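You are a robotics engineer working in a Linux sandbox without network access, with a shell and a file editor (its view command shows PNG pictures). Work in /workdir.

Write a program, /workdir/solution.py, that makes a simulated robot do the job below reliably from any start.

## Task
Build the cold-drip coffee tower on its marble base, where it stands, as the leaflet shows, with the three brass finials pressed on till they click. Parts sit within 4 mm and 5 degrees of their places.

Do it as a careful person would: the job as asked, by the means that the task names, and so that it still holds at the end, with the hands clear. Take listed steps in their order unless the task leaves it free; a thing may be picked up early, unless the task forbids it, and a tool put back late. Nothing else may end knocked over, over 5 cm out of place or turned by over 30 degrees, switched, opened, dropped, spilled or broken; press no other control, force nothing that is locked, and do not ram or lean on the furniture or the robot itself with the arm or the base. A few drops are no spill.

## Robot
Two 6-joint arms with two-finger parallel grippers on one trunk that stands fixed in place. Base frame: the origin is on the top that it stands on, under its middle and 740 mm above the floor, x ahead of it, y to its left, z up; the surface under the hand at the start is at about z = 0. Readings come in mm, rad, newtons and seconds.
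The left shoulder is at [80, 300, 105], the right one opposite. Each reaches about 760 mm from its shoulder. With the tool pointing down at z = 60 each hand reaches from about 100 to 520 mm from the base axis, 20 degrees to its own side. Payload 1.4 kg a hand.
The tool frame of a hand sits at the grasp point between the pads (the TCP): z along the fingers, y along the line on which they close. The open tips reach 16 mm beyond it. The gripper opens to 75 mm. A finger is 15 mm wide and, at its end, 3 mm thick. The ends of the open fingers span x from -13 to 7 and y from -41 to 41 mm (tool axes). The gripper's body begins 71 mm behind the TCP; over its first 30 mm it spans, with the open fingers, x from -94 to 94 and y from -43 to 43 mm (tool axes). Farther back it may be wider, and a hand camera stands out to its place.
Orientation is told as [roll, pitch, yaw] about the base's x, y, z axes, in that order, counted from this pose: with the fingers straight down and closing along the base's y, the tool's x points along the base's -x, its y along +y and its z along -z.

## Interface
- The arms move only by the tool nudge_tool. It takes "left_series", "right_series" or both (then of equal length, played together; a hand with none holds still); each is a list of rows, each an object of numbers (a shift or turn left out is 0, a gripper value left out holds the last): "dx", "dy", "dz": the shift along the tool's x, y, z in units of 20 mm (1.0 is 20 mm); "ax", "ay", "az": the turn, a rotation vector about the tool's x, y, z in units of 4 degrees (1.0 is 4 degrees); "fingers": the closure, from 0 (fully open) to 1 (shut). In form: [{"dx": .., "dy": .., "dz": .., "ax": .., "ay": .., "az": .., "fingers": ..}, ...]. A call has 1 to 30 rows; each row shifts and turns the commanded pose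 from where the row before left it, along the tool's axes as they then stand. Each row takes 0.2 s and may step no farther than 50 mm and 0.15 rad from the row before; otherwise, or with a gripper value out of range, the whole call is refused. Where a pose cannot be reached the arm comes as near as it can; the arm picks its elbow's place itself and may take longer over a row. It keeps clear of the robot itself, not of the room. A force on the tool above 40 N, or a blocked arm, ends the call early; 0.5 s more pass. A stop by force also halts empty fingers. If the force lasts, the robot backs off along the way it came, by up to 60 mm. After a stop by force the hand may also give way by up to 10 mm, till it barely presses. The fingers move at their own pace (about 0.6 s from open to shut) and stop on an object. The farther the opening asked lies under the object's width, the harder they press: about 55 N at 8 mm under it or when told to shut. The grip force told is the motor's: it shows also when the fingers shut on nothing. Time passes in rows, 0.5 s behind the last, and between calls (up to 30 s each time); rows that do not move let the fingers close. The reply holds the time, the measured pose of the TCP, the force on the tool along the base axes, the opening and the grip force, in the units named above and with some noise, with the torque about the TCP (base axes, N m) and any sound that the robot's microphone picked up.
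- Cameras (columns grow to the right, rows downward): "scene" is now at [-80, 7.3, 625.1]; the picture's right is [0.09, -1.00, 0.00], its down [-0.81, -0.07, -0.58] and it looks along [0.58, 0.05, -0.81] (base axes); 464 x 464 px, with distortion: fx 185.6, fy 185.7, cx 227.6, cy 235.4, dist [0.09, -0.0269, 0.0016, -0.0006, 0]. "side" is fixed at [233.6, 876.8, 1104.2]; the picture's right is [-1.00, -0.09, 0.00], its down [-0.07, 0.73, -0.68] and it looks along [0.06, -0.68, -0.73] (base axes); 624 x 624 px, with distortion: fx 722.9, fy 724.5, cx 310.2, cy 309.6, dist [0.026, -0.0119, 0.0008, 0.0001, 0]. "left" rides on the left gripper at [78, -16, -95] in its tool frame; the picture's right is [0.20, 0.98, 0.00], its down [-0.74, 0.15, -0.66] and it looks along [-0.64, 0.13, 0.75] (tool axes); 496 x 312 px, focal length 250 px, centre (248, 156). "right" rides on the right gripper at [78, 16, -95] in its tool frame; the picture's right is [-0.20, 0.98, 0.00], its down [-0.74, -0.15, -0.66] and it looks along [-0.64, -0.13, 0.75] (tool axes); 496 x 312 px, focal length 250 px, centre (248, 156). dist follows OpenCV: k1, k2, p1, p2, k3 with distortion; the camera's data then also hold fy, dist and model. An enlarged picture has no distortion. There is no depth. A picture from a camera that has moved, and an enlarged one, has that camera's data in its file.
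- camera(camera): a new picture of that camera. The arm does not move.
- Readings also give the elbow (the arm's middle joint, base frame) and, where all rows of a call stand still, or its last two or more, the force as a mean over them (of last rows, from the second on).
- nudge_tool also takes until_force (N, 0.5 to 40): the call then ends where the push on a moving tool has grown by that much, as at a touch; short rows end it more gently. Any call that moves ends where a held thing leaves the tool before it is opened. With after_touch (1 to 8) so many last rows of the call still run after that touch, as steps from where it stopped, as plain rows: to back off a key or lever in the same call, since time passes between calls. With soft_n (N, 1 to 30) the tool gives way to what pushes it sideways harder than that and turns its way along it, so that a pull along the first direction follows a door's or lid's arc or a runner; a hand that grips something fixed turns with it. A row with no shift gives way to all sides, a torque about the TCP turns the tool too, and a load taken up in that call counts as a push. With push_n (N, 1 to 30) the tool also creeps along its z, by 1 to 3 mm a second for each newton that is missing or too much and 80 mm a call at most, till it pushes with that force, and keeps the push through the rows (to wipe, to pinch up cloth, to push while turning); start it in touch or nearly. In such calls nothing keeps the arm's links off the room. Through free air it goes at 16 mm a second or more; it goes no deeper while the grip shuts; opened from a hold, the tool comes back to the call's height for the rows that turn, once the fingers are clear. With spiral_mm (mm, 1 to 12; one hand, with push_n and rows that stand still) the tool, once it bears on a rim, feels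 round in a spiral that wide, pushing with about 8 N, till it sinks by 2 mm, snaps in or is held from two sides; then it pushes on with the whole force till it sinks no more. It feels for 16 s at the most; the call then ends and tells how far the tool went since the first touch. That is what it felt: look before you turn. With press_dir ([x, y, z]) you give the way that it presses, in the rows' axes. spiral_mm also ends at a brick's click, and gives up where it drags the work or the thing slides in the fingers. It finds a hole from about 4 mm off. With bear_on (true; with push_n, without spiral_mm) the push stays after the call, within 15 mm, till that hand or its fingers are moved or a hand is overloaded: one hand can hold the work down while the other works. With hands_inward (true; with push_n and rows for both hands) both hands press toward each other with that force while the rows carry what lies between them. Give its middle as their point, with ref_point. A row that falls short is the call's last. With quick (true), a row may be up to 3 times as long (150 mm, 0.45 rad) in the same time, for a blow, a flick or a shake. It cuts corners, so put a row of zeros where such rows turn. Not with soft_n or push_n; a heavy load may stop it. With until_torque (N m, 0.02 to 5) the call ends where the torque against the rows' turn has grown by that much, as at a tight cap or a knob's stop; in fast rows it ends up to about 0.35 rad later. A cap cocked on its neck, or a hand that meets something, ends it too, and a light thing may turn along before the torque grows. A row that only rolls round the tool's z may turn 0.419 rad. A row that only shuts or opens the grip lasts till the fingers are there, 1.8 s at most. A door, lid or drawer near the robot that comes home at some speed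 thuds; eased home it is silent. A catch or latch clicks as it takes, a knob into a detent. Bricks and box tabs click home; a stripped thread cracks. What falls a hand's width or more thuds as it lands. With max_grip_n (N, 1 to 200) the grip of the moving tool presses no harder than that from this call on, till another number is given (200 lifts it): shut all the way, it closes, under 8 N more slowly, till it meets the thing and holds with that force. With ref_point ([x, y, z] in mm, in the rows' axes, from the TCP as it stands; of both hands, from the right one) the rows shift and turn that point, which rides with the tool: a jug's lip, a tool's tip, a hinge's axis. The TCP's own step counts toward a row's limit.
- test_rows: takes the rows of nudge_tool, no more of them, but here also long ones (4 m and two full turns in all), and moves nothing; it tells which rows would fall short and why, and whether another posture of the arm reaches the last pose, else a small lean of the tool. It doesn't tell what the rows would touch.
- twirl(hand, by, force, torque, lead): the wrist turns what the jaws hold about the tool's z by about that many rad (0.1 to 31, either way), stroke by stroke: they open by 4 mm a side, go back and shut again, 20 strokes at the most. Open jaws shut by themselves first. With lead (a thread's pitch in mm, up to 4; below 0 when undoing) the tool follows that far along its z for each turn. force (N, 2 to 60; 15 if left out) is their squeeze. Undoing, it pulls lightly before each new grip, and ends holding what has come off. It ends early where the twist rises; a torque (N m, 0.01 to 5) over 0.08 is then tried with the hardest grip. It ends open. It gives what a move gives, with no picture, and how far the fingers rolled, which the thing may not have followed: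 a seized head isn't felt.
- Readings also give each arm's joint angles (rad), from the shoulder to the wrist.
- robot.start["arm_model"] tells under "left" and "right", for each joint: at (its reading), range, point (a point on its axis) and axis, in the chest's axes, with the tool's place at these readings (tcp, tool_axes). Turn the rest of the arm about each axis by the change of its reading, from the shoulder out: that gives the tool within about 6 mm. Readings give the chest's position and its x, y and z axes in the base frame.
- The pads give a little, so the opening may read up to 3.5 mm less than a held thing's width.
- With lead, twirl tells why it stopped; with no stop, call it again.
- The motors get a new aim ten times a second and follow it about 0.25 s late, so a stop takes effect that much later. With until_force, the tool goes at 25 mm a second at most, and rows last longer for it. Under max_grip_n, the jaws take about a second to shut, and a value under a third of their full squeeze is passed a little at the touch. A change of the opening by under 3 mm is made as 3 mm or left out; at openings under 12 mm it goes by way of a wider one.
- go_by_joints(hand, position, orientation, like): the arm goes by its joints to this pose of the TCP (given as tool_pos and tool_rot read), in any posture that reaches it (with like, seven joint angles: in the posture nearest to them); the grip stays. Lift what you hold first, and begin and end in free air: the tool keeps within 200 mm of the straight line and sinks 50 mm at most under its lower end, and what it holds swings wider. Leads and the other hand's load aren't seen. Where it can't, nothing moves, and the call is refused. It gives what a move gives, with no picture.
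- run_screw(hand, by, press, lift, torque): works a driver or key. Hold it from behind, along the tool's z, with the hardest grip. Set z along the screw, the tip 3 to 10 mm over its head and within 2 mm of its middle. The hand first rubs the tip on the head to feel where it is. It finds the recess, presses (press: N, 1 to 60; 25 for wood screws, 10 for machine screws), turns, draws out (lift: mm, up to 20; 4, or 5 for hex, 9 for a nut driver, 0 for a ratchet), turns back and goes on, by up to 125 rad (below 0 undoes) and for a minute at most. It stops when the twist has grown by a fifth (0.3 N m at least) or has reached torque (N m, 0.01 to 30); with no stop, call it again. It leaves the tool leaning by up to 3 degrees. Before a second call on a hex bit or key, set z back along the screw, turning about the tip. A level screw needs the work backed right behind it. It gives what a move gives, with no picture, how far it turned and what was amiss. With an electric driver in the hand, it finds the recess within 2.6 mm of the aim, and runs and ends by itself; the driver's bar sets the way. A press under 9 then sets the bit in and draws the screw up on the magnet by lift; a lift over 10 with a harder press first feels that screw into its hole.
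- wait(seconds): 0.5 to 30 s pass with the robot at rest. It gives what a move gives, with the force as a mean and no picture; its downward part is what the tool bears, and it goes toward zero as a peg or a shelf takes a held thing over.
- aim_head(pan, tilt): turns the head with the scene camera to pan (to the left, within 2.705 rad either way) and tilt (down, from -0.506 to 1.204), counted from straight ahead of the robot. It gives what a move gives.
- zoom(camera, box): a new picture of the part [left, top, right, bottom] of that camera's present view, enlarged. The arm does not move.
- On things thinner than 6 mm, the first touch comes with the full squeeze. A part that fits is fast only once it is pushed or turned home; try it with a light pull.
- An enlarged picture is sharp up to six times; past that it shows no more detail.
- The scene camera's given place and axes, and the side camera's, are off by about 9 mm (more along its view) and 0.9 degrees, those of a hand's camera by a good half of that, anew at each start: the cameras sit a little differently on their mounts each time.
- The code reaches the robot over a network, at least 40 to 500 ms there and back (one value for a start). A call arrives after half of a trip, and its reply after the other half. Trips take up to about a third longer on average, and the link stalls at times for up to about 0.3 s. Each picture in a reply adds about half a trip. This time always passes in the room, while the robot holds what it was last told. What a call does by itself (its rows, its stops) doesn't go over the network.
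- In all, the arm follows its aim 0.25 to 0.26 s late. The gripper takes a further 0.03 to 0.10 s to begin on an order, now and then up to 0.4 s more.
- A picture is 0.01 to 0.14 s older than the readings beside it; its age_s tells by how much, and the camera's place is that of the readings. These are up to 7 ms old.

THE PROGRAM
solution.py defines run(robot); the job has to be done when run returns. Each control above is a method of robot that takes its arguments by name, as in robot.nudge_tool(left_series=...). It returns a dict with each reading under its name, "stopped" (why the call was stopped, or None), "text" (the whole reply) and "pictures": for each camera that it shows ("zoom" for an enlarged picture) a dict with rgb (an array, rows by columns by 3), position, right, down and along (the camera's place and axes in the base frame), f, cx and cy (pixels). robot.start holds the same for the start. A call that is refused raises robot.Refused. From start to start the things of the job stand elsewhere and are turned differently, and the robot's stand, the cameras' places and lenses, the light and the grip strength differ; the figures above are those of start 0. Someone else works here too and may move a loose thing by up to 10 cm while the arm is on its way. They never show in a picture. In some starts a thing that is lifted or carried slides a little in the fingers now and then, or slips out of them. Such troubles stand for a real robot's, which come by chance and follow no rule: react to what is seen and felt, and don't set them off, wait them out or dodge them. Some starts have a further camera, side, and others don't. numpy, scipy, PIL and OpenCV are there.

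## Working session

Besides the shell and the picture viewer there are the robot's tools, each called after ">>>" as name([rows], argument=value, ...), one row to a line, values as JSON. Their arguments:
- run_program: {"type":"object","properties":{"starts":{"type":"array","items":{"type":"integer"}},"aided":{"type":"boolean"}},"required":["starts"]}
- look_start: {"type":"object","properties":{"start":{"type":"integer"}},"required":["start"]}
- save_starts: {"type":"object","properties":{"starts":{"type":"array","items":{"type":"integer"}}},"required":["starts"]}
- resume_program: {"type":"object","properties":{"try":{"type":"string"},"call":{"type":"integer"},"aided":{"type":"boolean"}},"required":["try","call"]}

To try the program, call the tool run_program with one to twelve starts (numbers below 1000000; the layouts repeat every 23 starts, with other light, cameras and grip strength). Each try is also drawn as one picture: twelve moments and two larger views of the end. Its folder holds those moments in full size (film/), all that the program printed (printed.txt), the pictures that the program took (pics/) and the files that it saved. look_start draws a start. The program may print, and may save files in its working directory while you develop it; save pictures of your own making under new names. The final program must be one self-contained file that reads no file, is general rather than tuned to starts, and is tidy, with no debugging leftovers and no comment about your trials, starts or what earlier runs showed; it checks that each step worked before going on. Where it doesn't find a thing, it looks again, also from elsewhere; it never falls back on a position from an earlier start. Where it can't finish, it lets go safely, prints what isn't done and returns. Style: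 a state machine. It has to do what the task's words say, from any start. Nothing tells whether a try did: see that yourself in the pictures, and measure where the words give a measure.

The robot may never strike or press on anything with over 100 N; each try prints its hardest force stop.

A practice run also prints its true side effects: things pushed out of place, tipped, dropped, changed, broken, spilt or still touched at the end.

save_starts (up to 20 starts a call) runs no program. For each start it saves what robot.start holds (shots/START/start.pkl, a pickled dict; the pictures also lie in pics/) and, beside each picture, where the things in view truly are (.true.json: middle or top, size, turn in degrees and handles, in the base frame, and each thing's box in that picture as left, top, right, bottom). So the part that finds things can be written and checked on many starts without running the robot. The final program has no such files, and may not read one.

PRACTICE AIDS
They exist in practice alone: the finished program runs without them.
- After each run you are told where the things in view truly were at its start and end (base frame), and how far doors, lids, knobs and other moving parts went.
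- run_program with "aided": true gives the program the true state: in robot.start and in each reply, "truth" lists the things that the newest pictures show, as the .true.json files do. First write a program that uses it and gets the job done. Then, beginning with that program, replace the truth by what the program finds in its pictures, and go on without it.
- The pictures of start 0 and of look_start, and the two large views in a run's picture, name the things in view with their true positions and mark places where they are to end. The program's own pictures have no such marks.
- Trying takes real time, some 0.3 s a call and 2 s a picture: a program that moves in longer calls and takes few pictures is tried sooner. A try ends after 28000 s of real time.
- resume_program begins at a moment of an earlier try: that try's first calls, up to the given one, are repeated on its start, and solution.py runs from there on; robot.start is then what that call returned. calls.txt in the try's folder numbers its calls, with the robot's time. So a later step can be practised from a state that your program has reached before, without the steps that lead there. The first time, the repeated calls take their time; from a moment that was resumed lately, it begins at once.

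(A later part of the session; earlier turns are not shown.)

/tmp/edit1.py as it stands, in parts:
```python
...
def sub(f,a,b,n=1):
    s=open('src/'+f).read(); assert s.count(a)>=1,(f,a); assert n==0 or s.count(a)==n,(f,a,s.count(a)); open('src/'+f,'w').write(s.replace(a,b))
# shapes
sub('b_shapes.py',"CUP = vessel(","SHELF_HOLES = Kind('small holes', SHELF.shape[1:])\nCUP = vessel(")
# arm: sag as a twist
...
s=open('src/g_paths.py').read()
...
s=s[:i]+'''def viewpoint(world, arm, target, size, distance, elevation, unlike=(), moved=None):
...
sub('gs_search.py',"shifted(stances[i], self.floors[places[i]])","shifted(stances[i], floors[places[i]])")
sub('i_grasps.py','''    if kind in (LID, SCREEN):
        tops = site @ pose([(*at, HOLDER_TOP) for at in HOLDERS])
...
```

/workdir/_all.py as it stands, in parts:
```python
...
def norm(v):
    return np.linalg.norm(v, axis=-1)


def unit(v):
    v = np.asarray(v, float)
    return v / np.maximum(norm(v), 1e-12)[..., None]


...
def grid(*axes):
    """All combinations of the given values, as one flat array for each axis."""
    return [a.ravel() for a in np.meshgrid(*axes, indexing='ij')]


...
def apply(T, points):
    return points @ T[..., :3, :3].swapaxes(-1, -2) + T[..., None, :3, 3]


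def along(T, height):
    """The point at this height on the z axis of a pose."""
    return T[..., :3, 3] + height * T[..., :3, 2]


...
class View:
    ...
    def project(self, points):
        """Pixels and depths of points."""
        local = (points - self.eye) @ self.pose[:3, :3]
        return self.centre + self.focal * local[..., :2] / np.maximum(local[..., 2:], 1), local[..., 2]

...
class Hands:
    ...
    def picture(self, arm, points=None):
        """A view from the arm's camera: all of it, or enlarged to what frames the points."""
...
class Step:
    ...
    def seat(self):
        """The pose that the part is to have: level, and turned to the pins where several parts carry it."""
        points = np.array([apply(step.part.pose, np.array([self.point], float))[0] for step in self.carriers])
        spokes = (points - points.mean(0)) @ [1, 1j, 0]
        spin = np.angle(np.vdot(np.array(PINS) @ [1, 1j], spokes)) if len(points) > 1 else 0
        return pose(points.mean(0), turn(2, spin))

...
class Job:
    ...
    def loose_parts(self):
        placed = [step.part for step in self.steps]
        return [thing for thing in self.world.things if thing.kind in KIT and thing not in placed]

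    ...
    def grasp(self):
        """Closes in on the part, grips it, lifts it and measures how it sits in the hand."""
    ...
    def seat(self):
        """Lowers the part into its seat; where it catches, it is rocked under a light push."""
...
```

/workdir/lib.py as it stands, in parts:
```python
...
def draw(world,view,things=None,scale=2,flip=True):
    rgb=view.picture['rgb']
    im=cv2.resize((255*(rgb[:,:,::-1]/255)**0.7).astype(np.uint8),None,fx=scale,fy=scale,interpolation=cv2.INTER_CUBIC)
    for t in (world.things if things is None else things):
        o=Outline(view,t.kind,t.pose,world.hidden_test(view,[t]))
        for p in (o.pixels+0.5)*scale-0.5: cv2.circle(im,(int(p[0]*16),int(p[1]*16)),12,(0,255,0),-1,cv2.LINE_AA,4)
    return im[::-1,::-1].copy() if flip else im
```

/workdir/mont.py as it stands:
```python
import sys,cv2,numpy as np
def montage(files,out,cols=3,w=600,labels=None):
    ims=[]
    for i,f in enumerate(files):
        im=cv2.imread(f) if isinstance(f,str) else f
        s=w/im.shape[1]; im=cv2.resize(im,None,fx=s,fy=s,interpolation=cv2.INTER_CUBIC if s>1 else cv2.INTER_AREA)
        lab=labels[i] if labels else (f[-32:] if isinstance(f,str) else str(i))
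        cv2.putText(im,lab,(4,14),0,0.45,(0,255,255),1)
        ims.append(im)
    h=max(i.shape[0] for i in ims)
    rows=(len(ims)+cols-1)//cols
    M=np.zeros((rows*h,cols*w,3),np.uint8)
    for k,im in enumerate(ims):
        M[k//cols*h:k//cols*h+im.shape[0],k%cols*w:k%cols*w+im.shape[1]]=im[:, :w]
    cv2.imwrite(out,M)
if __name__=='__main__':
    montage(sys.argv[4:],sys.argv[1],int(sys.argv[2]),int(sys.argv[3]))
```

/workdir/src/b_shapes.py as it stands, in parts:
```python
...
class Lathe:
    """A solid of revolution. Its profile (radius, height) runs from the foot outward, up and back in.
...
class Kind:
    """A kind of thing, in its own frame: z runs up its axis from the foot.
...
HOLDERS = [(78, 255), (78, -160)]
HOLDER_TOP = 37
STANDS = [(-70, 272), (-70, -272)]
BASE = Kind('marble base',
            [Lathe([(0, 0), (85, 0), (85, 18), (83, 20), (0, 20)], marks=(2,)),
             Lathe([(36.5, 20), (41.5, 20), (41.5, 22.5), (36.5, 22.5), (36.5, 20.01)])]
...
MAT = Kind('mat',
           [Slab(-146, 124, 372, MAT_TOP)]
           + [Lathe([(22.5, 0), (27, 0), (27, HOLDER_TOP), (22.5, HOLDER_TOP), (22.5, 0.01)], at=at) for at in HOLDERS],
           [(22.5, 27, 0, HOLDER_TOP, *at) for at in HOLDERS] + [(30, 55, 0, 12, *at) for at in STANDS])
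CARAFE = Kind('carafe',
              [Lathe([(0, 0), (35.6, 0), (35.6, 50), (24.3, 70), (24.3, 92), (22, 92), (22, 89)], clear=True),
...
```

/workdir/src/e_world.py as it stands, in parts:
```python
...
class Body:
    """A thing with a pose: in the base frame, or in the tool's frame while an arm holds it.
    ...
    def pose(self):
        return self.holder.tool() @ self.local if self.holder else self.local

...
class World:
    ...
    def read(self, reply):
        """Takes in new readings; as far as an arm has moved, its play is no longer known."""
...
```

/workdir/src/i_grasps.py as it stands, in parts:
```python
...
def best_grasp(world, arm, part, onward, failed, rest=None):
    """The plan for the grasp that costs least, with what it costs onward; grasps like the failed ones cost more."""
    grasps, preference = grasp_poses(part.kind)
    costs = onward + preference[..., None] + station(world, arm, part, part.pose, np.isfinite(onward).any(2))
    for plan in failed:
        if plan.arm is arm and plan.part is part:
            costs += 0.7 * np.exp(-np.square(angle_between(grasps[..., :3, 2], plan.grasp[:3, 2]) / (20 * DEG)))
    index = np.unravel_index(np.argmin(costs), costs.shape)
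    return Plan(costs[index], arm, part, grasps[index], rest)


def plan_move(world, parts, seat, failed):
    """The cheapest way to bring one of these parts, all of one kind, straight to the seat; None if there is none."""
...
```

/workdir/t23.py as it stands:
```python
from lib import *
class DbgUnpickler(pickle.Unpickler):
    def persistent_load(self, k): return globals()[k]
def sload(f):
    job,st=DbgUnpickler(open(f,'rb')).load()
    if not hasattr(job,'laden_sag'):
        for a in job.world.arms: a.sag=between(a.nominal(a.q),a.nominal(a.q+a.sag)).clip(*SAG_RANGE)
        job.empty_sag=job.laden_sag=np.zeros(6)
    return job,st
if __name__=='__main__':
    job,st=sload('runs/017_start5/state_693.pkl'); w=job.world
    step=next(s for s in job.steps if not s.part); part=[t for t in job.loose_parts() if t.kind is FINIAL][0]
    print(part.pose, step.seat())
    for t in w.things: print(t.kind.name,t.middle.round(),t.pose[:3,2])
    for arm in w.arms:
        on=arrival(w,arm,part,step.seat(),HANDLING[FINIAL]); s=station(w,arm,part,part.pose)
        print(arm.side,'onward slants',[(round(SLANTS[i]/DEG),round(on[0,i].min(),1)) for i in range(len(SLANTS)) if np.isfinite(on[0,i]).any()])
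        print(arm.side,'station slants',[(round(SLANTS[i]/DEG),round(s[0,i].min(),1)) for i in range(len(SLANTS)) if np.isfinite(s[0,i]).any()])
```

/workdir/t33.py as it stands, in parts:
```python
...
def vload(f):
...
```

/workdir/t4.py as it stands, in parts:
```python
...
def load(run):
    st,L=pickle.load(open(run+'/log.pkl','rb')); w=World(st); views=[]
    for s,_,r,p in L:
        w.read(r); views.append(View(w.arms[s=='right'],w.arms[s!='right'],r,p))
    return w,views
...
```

```bash
cd /workdir && cat > /tmp/edit13.py <<'EOF'
exec(open('/tmp/edit1.py').read().split('# shapes')[0])
sub('b_shapes.py',"STANDS = [(-70, 272), (-70, -272)]\n","STANDS = [(-70, 272), (-70, -272)]\nPEGS = [(x, y) for x in (-122, -68, -14) for y in (142, -142)]\n")
sub('b_shapes.py',"for at in HOLDERS] + [(30, 55, 0, 12, *at) for at in STANDS])","for at in HOLDERS] + [(30, 55, 0, 12, *at) for at in STANDS]\n           + [(3.5, 4.5, 0, 11, *at) for at in PEGS])")
sub('i_grasps.py','''        if plan.arm is arm and plan.part is part:
''','''        if plan.part.kind is part.kind:
            costs += 0.4 * np.exp(-np.square((grasps[..., 2, 3] - plan.grasp[2, 3]) / 12))
        if plan.arm is arm and plan.part is part:
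''')
EOF
python /tmp/edit13.py; cat > t76.py <<'EOF'
exec(open('t23.py').read().split("if __name__")[0])
job,_=sload('runs/030_start171/state_581.pkl'); w=job.world
step=next(s for s in job.steps if not s.part); parts=[t for t in job.loose_parts() if t.kind is step.kind]
failed=[]
for i in range(6):
    p=plan_move(w,parts,step.seat(),failed); t=p.part.pose@p.grasp
    print(p.arm.side,round(p.cost,2),p.grasp[:3,3],t[:3,3],t[:3,2], 'peg gap',norm(apply(w.mat.pose,np.c_[PEGS,[0]*6])[:,:2]-along(t,10)[:2]).min())
    failed.append(replace(p,part=copy(p.part)))
# ordinary plans for standing posts
for f in ['runs/030_start172/'+n for n in sorted(os.listdir('runs/030_start172'),key=lambda n:(len(n),n)) if n.startswith('state')][:40]:
    job,st=sload(f); w=job.world
    if st!='CHOOSE' or not job.steps: continue
    step=next((s for s in job.steps if not s.part),None)
    if step and 'post' in step.name:
        p=plan_move(w,[t for t in job.loose_parts() if t.kind is step.kind],step.seat(),[]); print(step.name,p.arm.side,round(p.cost,1))
# pegs in the picture
exec(open("t33.py").read().split("\nif __name__")[0])
w,v=vload('runs/030_start171/v162.pkl'); mat=next(t for t in w.things if t.kind is MAT)
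K=Kind('pegs',[Lathe([(0,0),(4.5,0),(4.5,11),(0,11)],at=a) for a in PEGS]+[Lathe([(30,0),(55,0),(55,12),(30,12),(30,0.01)],at=a,clear=True) for a in STANDS])
cv2.imwrite('v/s00.png',draw(w,v,[Body(K,mat.pose,None)],1.6))
w,v=vload('runs/030_start171/v145.pkl'); mat=next(t for t in w.things if t.kind is MAT)
cv2.imwrite('v/s01.png',draw(w,v,[Body(K,mat.pose,None)],1.6))
EOF
python t76.py; grep " post . .* cost" runs/030_start172/log.txt | cut -c1-40; grep -h " post . .* cost" runs/0[23]*/log.txt | grep -v "1\.  *\] rest" | cut -c1-110 | head -20; python mont.py v/m1.png 2 790 v/s00.png v/s01.png
```

```text
right 2.66 [ 9.4  -0.   93.42] [ 290.03 -106.39   26.57] [ 0.22 -0.26 -0.94] peg gap 30.182865045764668
right 3.06 [ 9.4  -0.   93.42] [ 290.03 -106.39   26.57] [ 0.22 -0.26 -0.94] peg gap 30.182865045764668
right 3.39 [ 8.66 -0.   65.  ] [ 308.32 -128.15   25.89] [ 0.33 -0.38 -0.87] peg gap 13.857859989289867
right 3.46 [ 9.4  -0.   93.42] [ 290.03 -106.39   26.57] [ 0.22 -0.26 -0.94] peg gap 30.182865045764668
right 3.47 [ 9.85 -0.   26.26] [ 333.24 -157.8    27.15] [-0.11  0.13 -0.99] peg gap 28.133291657972617
right 3.79 [ 8.66 -0.   65.  ] [ 308.32 -128.15   25.89] [ 0.33 -0.38 -0.87] peg gap 13.857859989289867
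long post 1 left 1.1
long post 3 right 1.0
long post 2 left 0.9
short post 1 left 0.9
short post 2 left 0.8
short post 3 right 0.7
long post 1 left cost 1.1 slant 50 from 
long post 3 right cost 1.0 slant 60 from
long post 2 left cost 0.9 slant 60 from 
short post 1 left cost 0.9 slant 55 from
short post 2 left cost 0.8 slant 60 from
short post 3 right cost 0.7 slant 55 fro
short post 3 right cost 0.8 slant 55 from [420. -94.  70.] [0. 0. 1.] rest False
short post 2 right cost 0.8 slant 60 from [ 363. -144.   71.] [0. 0. 1.] rest False
short post 3 right cost 0.7 slant 55 from [ 418. -145.   71.] [0. 0. 1.] rest False
short post 1 left cost 0.9 slant 55 from [ 309. -144.   71.] [0. 0. 1.] rest False
short post 2 left cost 0.7 slant 60 from [ 363. -144.   71.] [0. 0. 1.] rest False
short post 3 right cost 0.7 slant 55 from [ 418. -144.   70.] [0. 0. 1.] rest False
short post 1 left cost 0.9 slant 55 from [ 302. -147.   70.] [0. 0. 1.] rest False
short post 2 left cost 0.8 slant 60 from [ 362. -143.   71.] [0. 0. 1.] rest False
long post 1 right cost 1.2 slant 50 from [331. 233.  79.] [ 0.19 -0.12  0.98] rest False
long post 1 right cost 1.2 slant 55 from [321. 234.  79.] [ 0.19 -0.12  0.97] rest False
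short post 1 left cost 0.9 slant 55 from [317. -93.  72.] [0. 0. 1.] rest False
short post 2 left cost 0.7 slant 60 from [371. -93.  71.] [0. 0. 1.] rest False
short post 3 right cost 0.8 slant 55 from [426. -93.  70.] [0. 0. 1.] rest False
short post 1 right cost 0.9 slant 50 from [ 312. -195.   71.] [0. 0. 1.] rest False
short post 3 right cost 0.7 slant 55 from [ 420. -195.   71.] [0. 0. 1.] rest False
short post 1 left cost 0.9 slant 55 from [ 303. -139.   71.] [0. 0. 1.] rest False
short post 2 right cost 0.8 slant 60 from [ 357. -139.   71.] [ 0. -0.  1.] rest False
short post 3 right cost 0.8 slant 55 from [ 411. -138.   70.] [0. 0. 1.] rest False
long post 1 right cost 1.2 slant 55 from [327. 239.  79.] [ 0.19 -0.12  0.97] rest False
short post 1 left cost 0.9 slant 55 from [ 305. -144.   71.] [0. 0. 1.] rest False
```

View /workdir/v/m1.png

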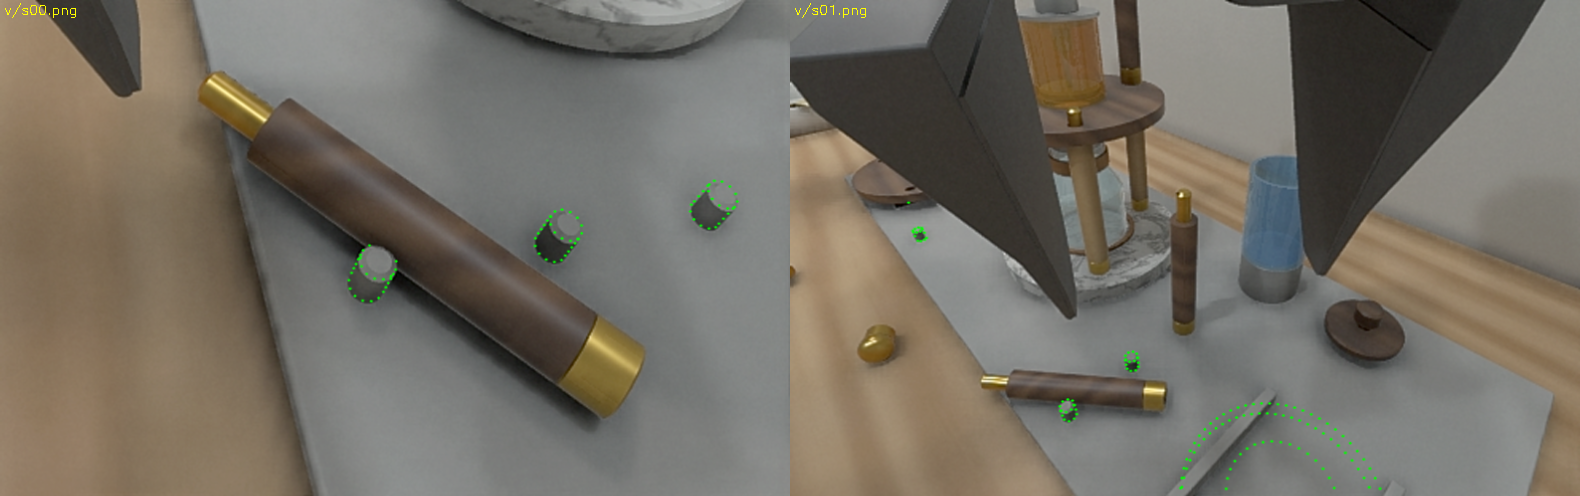

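```bash
cd /workdir && cat > t77.py <<'EOF'
exec(open("t33.py").read().split("\nif __name__")[0])
# top-down rectification of late views at the height of the stand's top
import re
out=[]
for run in ['030_start173','030_start171','030_start179','027_start116','027_start118','027_start115']:
    for f in sorted(glob.glob('runs/%s/v*.pkl'%run))[100:]:
        d=pickle.load(open(f,'rb'))
        if abs(d['pic']['f']-250)>1: continue
        th=d['things']; mat=next(T for n,T,*_ in th if n=='mat'); P=d['pose']
        for k,at in enumerate(STANDS):
            c=apply(mat,np.array([[*at,12.]]))[0]; l=(c-P[:3,3])@P[:3,:3]
            if any(n=='shelf' and norm(T[:3,3]-c)<60 for n,T,*_ in th): continue
            px=250*l[:2]/l[2]
            if l[2]>60 and abs(px[0])<170 and -140<px[1]<-10: out.append((norm(l)/abs(unit(c-P[:3,3])[2]),f,k))
out.sort(); print(len(out))
n=0
for k in (0,1):
  for _,f,_k in [o for o in out if o[2]==k][:3]:
    w,v=vload(f); mat=next(t for t in w.things if t.kind is MAT)
    y,x=grid(np.arange(-90,90,0.4),np.arange(-90,90,0.4))
    px,_=v.project(apply(mat.pose,np.c_[x+STANDS[k][0],y+STANDS[k][1],0*x+12]))
    im=cv2.remap(v.picture['rgb'][:,:,::-1].copy(),px.reshape(450,450,2).astype(np.float32),None,cv2.INTER_LINEAR)
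    for g in range(25,450,50): im[g,::4]=im[::4,g]=(0,255,0)
    im[225,::2]=im[::2,225]=(0,0,255)
    cv2.imwrite('v/s%02d.png'%n,im); n+=1; print(f,k)
EOF
rm v/s*.png; python t77.py; python mont.py v/m1.png 3 450 v/s0*.png
```

```text
24
runs/027_start115/v176.pkl 0
runs/027_start115/v174.pkl 0
runs/030_start173/v206.pkl 0
runs/030_start173/v201.pkl 1
runs/030_start173/v198.pkl 1
runs/027_start116/v129.pkl 1
```

View /workdir/v/m1.png

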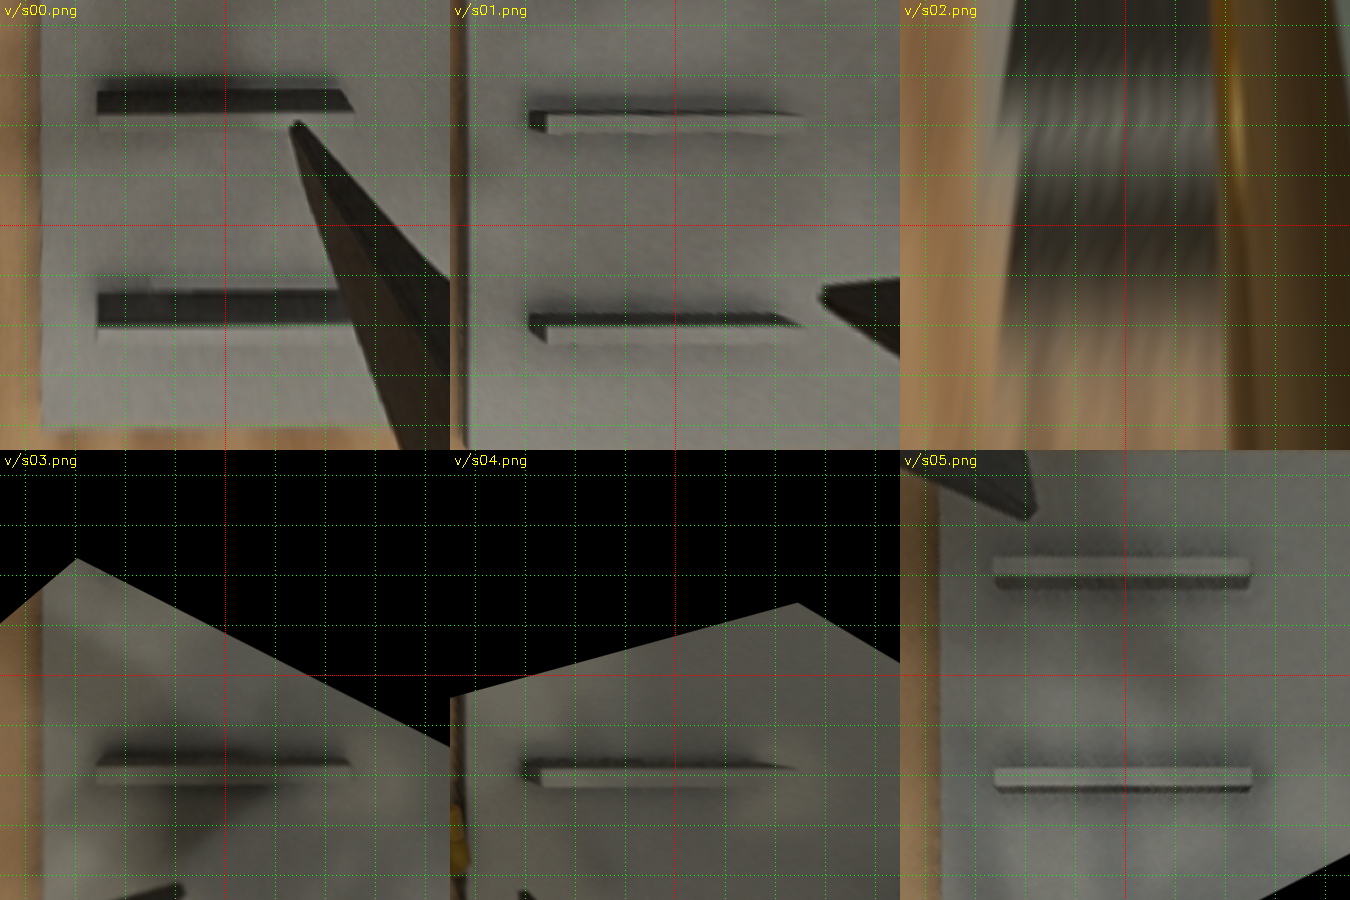

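```bash
cd /workdir; wc -l src/*.py; cat build.sh; ls old; grep -n "MAT\b\|STANDS\|PEGS\|ROOM" src/*.py
```

```text
   127 src/a_geometry.py
   257 src/b_shapes.py
   197 src/c_arm.py
   178 src/d_view.py
   255 src/e_world.py
   176 src/g_paths.py
   202 src/gs_search.py
   148 src/h_hands.py
   239 src/i_grasps.py
   146 src/j_eyes.py
   482 src/k_job.py
  2407 total
#!/bin/bash
# build.sh dev [state.pkl] [exp.py] | final
cd /workdir
if [ "$1" = dev ]; then (cat src/*.py dbg.py $3; echo "RESUME = '$2'") > solution.py
else cat src/*.py | grep -v '#dbg$' > solution.py; fi
python -c "import ast;ast.parse(open('/workdir/solution.py').read())"; wc -l solution.py
src_1
src_10
src_2
src_3
src_4
src_5
src_6
src_7
src_8
src_9
t1.py
t10.py
t11.py
t12.py
t13.py
t14.py
t15.py
t16.py
t17.py
t18.py
t2.py
t3.py
t4.py
t5.py
t6.py
t7.py
t8.py
t9.py
x1.py
x2.py
x3.py
src/b_shapes.py:214:STANDS = [(-70, 272), (-70, -272)]
src/b_shapes.py:215:PEGS = [(x, y) for x in (-122, -68, -14) for y in (142, -142)]
src/b_shapes.py:222:MAT = Kind('mat',
src/b_shapes.py:225:           [(22.5, 27, 0, HOLDER_TOP, *at) for at in HOLDERS] + [(30, 55, 0, 12, *at) for at in STANDS]
src/b_shapes.py:226:           + [(3.5, 4.5, 0, 11, *at) for at in PEGS])
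src/g_paths.py:10:ROOM = np.array([[(-2000, -2000, -500), (2000, 2000, -MAT_TOP)],
src/g_paths.py:18:ROOM_ANYWHERE = np.array([[(610, -2000, 0), (2000, 2000, 2000)], [(420, -2000, 0), (2000, -300, 330)]], float)
src/g_paths.py:61:        self.rooms = [(inverse(world.mat.pose), ROOM) if world.mat else (pose(), ROOM_ANYWHERE)]
src/gs_search.py:71:        on_mat, *others = ((local > ROOM[1:, 0, :2]) & (local < ROOM[1:, 1, :2])).all(2).T
src/i_grasps.py:163:    off_mat = np.maximum(ROOM[1, 0, :2] - spots, spots - ROOM[1, 1, :2]).max(1)
src/j_eyes.py:97:        world.mat = world.add(MAT, pose(base.pose[:3, 3]), spread(3, 0.01 * DEG, 0.1, 1 * DEG), anchor=base)
```

```bash
cd /workdir; cat src/b_shapes.py
```

```text
# ------------------------------------------------------------------------------------------------------ shapes

class Lathe:
    """A solid of revolution. Its profile (radius, height) runs from the foot outward, up and back in.

    marks are corners of the profile that show as a line though they are blunt, faint ones show no line;
    a clear solid hides nothing.
    """

    def __init__(self, profile, at=(0, 0), marks=(), faint=(), clear=False):
        self.profile = p = np.array(profile, float)
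        self.at, self.marks, self.faint, self.clear = np.array([*at, 0.0]), marks, faint, clear
        steps = np.diff(p, axis=0)
        self.length = norm(steps)
        self.normal = n = steps[:, ::-1] * [1, -1] / self.length[:, None]
        mitre = (n[:-1] + n[1:]) / np.maximum(1 + np.sum(n[:-1] * n[1:], 1), 0.5)[:, None]
        self.core = p - 0.25 * np.vstack([n[:1], mitre, n[-1:]])
        self.core[p[:, 0] == 0, 0] = 0
        self.centre = self.at + UP * (p[:, 1].min() + p[:, 1].max()) / 2
        self.reach = math.hypot(p[:, 0].max(), np.ptp(p[:, 1]) / 2)

    def edges(self, eye, pitch):
        """Points on the lines that show from the eye, pitch rad apart; rows hold a point and its tangent."""
        gap = pitch * max(norm(eye - self.centre), 60)
        rows = [self.flanks(eye - self.at, i, gap) for i in range(len(self.length))]
        rows += [self.circle(eye - self.at, i, gap) for i in range(1, len(self.length))]
        return np.vstack(rows) + np.r_[self.at, 0, 0, 0]

    def flanks(self, eye, i, gap):
        (r0, z0), (r1, z1), (outward, upward) = self.profile[i], self.profile[i + 1], self.normal[i]
        count = round(self.length[i] / gap)
        grazing = (outward * r0 + upward * (z0 - eye[2])) / (outward * norm(eye[:2]) + 1e-9)
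        if outward < 0.05 or abs(grazing) >= 1 or not count:
            return np.zeros((0, 6))
        side, s = grid([1, -1], (np.arange(count) + 0.5) / count)
        a = math.atan2(eye[1], eye[0]) + side * math.acos(grazing)
        radial = np.c_[np.cos(a), np.sin(a), 0 * a]
        run = (r1 - r0) * radial + (z1 - z0) * UP
        return np.c_[r0 * radial + z0 * UP + s[:, None] * run, unit(run)]

    def circle(self, eye, i, gap):
        (r, z), before, after = self.profile[i], self.normal[i - 1], self.normal[i]
        if r == 0 or i in self.faint:
            return np.zeros((0, 6))
        count = max(8, int(2 * math.pi * r / gap))
        a = (np.arange(count) + 0.5) * 2 * math.pi / count
        facing = [n[0] * (norm(eye[:2]) * np.cos(a) - r) + n[1] * (eye[2] - z) > 0 for n in (before, after)]
        convex = before[0] * after[1] - before[1] * after[0] > 1e-3
        sharp = before @ after < 0.55 or i in self.marks
        shows = (facing[0] != facing[1]) & convex | (facing[0] & facing[1] | self.clear) & sharp
        a = a[shows] + math.atan2(eye[1], eye[0])
        return np.c_[r * np.cos(a), r * np.sin(a), 0 * a + z, -np.sin(a), np.cos(a), 0 * a]

    def hides(self, eye, points):
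        """Which of the points lie behind the solid."""
        rays, centre = points - eye, self.centre - eye
        nearest = np.clip(rays @ centre / np.sum(rays * rays, 1), 0, 1)
        hidden = norm(rays * nearest[:, None] - centre) < self.reach
        if self.clear or not hidden.any():
            return np.zeros(len(points), bool)
        (ex, ey, ez), (dx, dy, dz) = eye - self.at, rays[hidden].T[:, :, None]
        (r0, z0), (widen, rise) = self.core[:-1].T, np.diff(self.core, axis=0).T
        with np.errstate(invalid='ignore', divide='ignore'):
            r, dr = r0 + widen / rise * (ez - z0), widen / rise * dz
            a, b, c = dx * dx + dy * dy - dr * dr, ex * dx + ey * dy - r * dr, ex * ex + ey * ey - r * r
            t = (np.multiply.outer([1, -1], np.sqrt(b * b - a * c)) - b) / a
            cone = ((t > 0) & (t < 1) & (np.abs((ez + t * dz - z0) / rise - 0.5) <= 0.5)).any(0)
            t = (z0 + rise / 2 - ez) / dz
            disc = (t > 0) & (t < 1) & (np.abs((np.hypot(ex + t * dx, ey + t * dy) - r0) / widen - 0.5) <= 0.5)
        hidden[hidden] = np.where(np.abs(rise) < 0.3, disc, cone).any(1)
        return hidden


class Wire:
    """A chain of straight edges."""

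    def __init__(self, corners):
        self.corners = np.array(corners, float)

    def edges(self, eye, pitch):
        rows = []
        for a, b in zip(self.corners[:-1], self.corners[1:]):
            count = max(1, int(norm(b - a) / (pitch * norm((a + b) / 2 - eye))))
            s = (np.arange(count) + 0.5) / count
            rows.append(np.c_[a + s[:, None] * (b - a), np.tile(unit(b - a), (count, 1))])
        return np.vstack(rows)

    @staticmethod
    def hides(eye, points):
        return np.zeros(len(points), bool)


class Slab(Wire):
    """A rectangular plate whose top lies at z = 0."""

    def __init__(self, near, far, half_width, thickness):
        super().__init__([(x, y * half_width, 0) for x, y in ((near, 1), (near, -1), (far, -1), (far, 1), (near, 1))])
        self.thickness = thickness

    def edges(self, eye, pitch):
        top = super().edges(eye, pitch)
        faces_eye = np.sum(np.cross(top[:, 3:], UP) * (eye - top[:, :3]), 1) > 0
        return np.vstack([top, top[faces_eye] - [0, 0, self.thickness, 0, 0, 0]])


class Placed:
    """A shape at a pose."""

    def __init__(self, shape, T):
        self.shape, self.pose, self.inverse = shape, T, inverse(T)

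    def edges(self, eye, pitch):
        rows = self.shape.edges(apply(self.inverse, eye[None])[0], pitch)
        return np.c_[apply(self.pose, rows[:, :3]), rows[:, 3:] @ self.inverse[:3, :3]]

    def hides(self, eye, points):
        return self.shape.hides(apply(self.inverse, eye[None])[0], apply(self.inverse, points))


@dataclass(eq=False)
class Kind:
    """A kind of thing, in its own frame: z runs up its axis from the foot.

    shape is what the cameras see; tubes (inner radius, outer radius, bottom, top, x, y) are the room that it takes;
    coat (material, radius, bottom, top) is a cylinder that shows its colour; spins are its distinct turns about z.
    """
    name: str
    shape: list
    tubes: list = ()
    coat: tuple = None
    spins: tuple = (0,)

    def __post_init__(self):
        self.tubes = np.array([(*tube, 0, 0)[:6] for tube in self.tubes], float).reshape(-1, 6)
        self.height = self.tubes[:, 3].max(initial=0)
        self.radius = self.tubes[:, 1].max(initial=0)

    def edges(self, eye, pitch):
        return np.vstack([piece.edges(eye, pitch) for piece in self.shape])

    def hides(self, eye, points):
        return np.any([piece.hides(eye, points) for piece in self.shape], 0)

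    def spheres(self):
        """Spheres (x, y, z, radius) that trace the thing's outside."""
        rows = []
        for inner, outer, bottom, top, x, y in self.tubes:
            size = min(outer, (top - bottom) / 2, 10)
            for ring in np.arange(outer - size, inner - size, -22).clip(0):
                count = 1 + int(2 * math.pi * ring / 17)
                a, z = grid(np.arange(count) * 2 * math.pi / count,
                            np.linspace(bottom + size, top - size, 1 + math.ceil((top - bottom - 2 * size) / 16)))
                rows.append(np.c_[x + ring * np.cos(a), y + ring * np.sin(a), z, 0 * z + size])
        return np.vstack(rows)

    def coat_points(self):
        _, radius, bottom, top = self.coat
        a = np.arange(13) * 2 * math.pi * 5 / 13
        return np.c_[radius * np.cos(a), radius * np.sin(a), np.linspace(bottom, top, 13)]

    def foot_height(self, tilt):
        """How high its foot is over the floor when it is tilted by so much."""
        corners = np.vstack([self.tubes[:, [1, 2]], self.tubes[:, [1, 3]]])
        return (np.stack([np.sin(tilt), -np.cos(tilt)], -1) @ corners.T).max(-1)

    def resting(self, tilt, heading):
        """Its poses at these tilts toward these headings, with its middle over the origin and touching z = 0."""
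        R = turn(2, heading) @ turn(1, tilt)
        return pose(-self.height / 2 * R[..., 2] * [1, 1, 0] + self.foot_height(tilt)[..., None] * UP, R)

    def reversals(self, T):
        """If it lies at this pose, the pose that looks much the same: end for end, its widest stretch in place."""
        _, _, bottom, top, _, _ = self.tubes[np.argmax(self.tubes[:, 1])]
        return [T @ pose((bottom + top) * UP, DOWNWARD)] if abs(T[2, 2]) < 0.3 else []

    def stances(self, headings):
        """The poses in which it stays standing or, toward so many headings, lying."""
        if len(self.spins) > 1:
            return self.resting(np.zeros(len(self.spins)), np.array(self.spins))
        tilts = np.arange(181) * DEG
        middle = np.pad(self.foot_height(tilts) + np.cos(tilts) * self.height / 2, 1, 'reflect')
        steady = tilts[(middle[1:-1] < middle[:-2]) & (middle[1:-1] < middle[2:])]
        tilt, heading = grid(steady, np.arange(headings) * 2 * math.pi / headings)
        distinct = (np.sin(tilt) > 0.1) | (heading == 0)
        return self.resting(tilt[distinct], heading[distinct])


PINS = [(62 * math.cos(a), 62 * math.sin(a)) for a in (0, 120 * DEG, 240 * DEG)]
MAT_TOP = 8
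BASE_TOP = 20
SHELF_TOP = 10
PIN_LENGTH = 21
STEP = 32


def post(name, shoulder, wood):
    top = shoulder + PIN_LENGTH
    profile = [(0, 0), (8.4, 0), (9.1, 0.7), (9.1, 14), (9.3, 14.2), (9.3, shoulder), (4.75, shoulder),
               (4.75, top - 1.2), (3.55, top), (0, top)]
    return Kind(name, [Lathe(profile, marks=(3,), faint=(4,))], [(0, 9.3, 0, shoulder), (0, 4.75, shoulder, top)],
                (wood, 0, 18, shoulder - 4))


def vessel(name, top, glass):
    profile = [(0, 0), (2.8, 0), (3.6, 8.7), (21.6, 21.3), (21.6, STEP), (28, STEP), (28, top), (25, top),
               (25, STEP + 3), (0, STEP + 3)]
    return Kind(name, [Lathe(profile, faint=(2, 8))], [(25, 28, STEP, top), (0, 21.3, 19, STEP + 3), (0, 6, 0, 19)],
                (glass, 17, 45, top - 8))


THIRD_TURN = tuple(np.arange(-56, 60, 8) * DEG)
HOLDERS = [(78, 255), (78, -160)]
HOLDER_TOP = 37
STANDS = [(-70, 272), (-70, -272)]
PEGS = [(x, y) for x in (-122, -68, -14) for y in (142, -142)]
BASE = Kind('marble base',
            [Lathe([(0, 0), (85, 0), (85, 18), (83, 20), (0, 20)], marks=(2,)),
             Lathe([(36.5, 20), (41.5, 20), (41.5, 22.5), (36.5, 22.5), (36.5, 20.01)])]
            + [Lathe([(0, 20), (4.75, 20), (4.75, 29.8), (3.55, 31), (0, 31)], at=pin) for pin in PINS],
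            [(0, 85, 0, 20)] + [(0, 4.75, 20, 31, *pin) for pin in PINS], spins=THIRD_TURN)
BARE_BASE = Kind('marble base', BASE.shape[:2], BASE.tubes[:1], ('white', 55, 19, 21), THIRD_TURN)
MAT = Kind('mat',
           [Slab(-146, 124, 372, MAT_TOP)]
           + [Lathe([(22.5, 0), (27, 0), (27, HOLDER_TOP), (22.5, HOLDER_TOP), (22.5, 0.01)], at=at) for at in HOLDERS],
           [(22.5, 27, 0, HOLDER_TOP, *at) for at in HOLDERS] + [(30, 55, 0, 12, *at) for at in STANDS]
           + [(3.5, 4.5, 0, 11, *at) for at in PEGS])
CARAFE = Kind('carafe',
              [Lathe([(0, 0), (35.6, 0), (35.6, 50), (24.3, 70), (24.3, 92), (22, 92), (22, 89)], clear=True),
               Lathe([(24.3, 72), (26.3, 72), (26.3, 85.8), (24.3, 85.8), (24.3, 72.01)])],
              [(0, 36, 0, 54), (0, 31, 54, 64), (0, 26.3, 64, 92)], ('cork', 25, 78, 80))
LONG_POST = post('long post', 120, 'oak')
SHORT_POST = post('short post', 105, 'walnut')
SHELF = Kind('shelf',
             [Lathe([(22, 0), (76, 0), (76, 10), (22, 10), (22, 0.01)])]
             + [Lathe([(6.4, 10), (5.4, 10), (5.4, 9)], at=pin, clear=True) for pin in PINS],
             [(22, 76, 0, 10)], ('walnut', 66, 6, 8), THIRD_TURN)
SHELF_HOLES = Kind('small holes', SHELF.shape[1:])
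CUP = vessel('brew cup', 90, 'amber')
TANK = vessel('water tank', 109, 'blue')
FILTER = Kind('filter disc',
              [Lathe([(0, 0), (23.5, 0), (23.5, 3.3), (2.4, 3.3), (2.4, 30.5), (7, 30.5), (7, 44), (4.3, 47),
                      (0, 47)])],
              [(0, 23.5, 0, 4), (0, 2.4, 4, 31), (0, 7, 31, 47)], ('white', 16, 2, 3))
SCREEN = Kind('drip screen',
              [Lathe([(0, 0), (21.5, 0), (23.3, 1), (23.3, 5.2), (29.5, 5.2), (29.5, 8), (15, 8), (15, 21.3),
                      (14, 22.3), (10.8, 22.3), (10.8, 8), (0, 8)], faint=(10,))],
              [(0, 23.5, 0, 5), (0, 29.5, 5, 8), (0, 15, 8, 22)], ('steel', 17, 7, 12))
LID = Kind('lid',
           [Lathe([(0, 0), (21.8, 0), (24, 1.8), (24, 7), (29.5, 7), (29.5, 12), (28, 13.5), (5.8, 13.5), (5.8, 17),
                   (9.8, 20), (9.8, 31), (8, 33), (0, 33)], marks=(1, 5, 6, 9, 10, 11))],
           [(0, 24, 0, 7), (0, 29.5, 7, 13.5), (0, 9.8, 13.5, 33)], ('walnut', 20, 9, 13))
FINIAL = Kind('finial',
              [Lathe([(0, 11), (5.25, 11), (5.25, 0), (8.7, 0), (9.5, 0.8), (9.5, 11.5), (11.05, 15.5), (10.7, 21.5),
                      (7.4, 25.3), (0, 26.5)], marks=(4, 5), faint=(1,))],
              [(0, 9.5, 0, 12), (0, 11, 12, 22), (0, 7.5, 22, 26.5)], ('brass', 4, 5, 21))
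```

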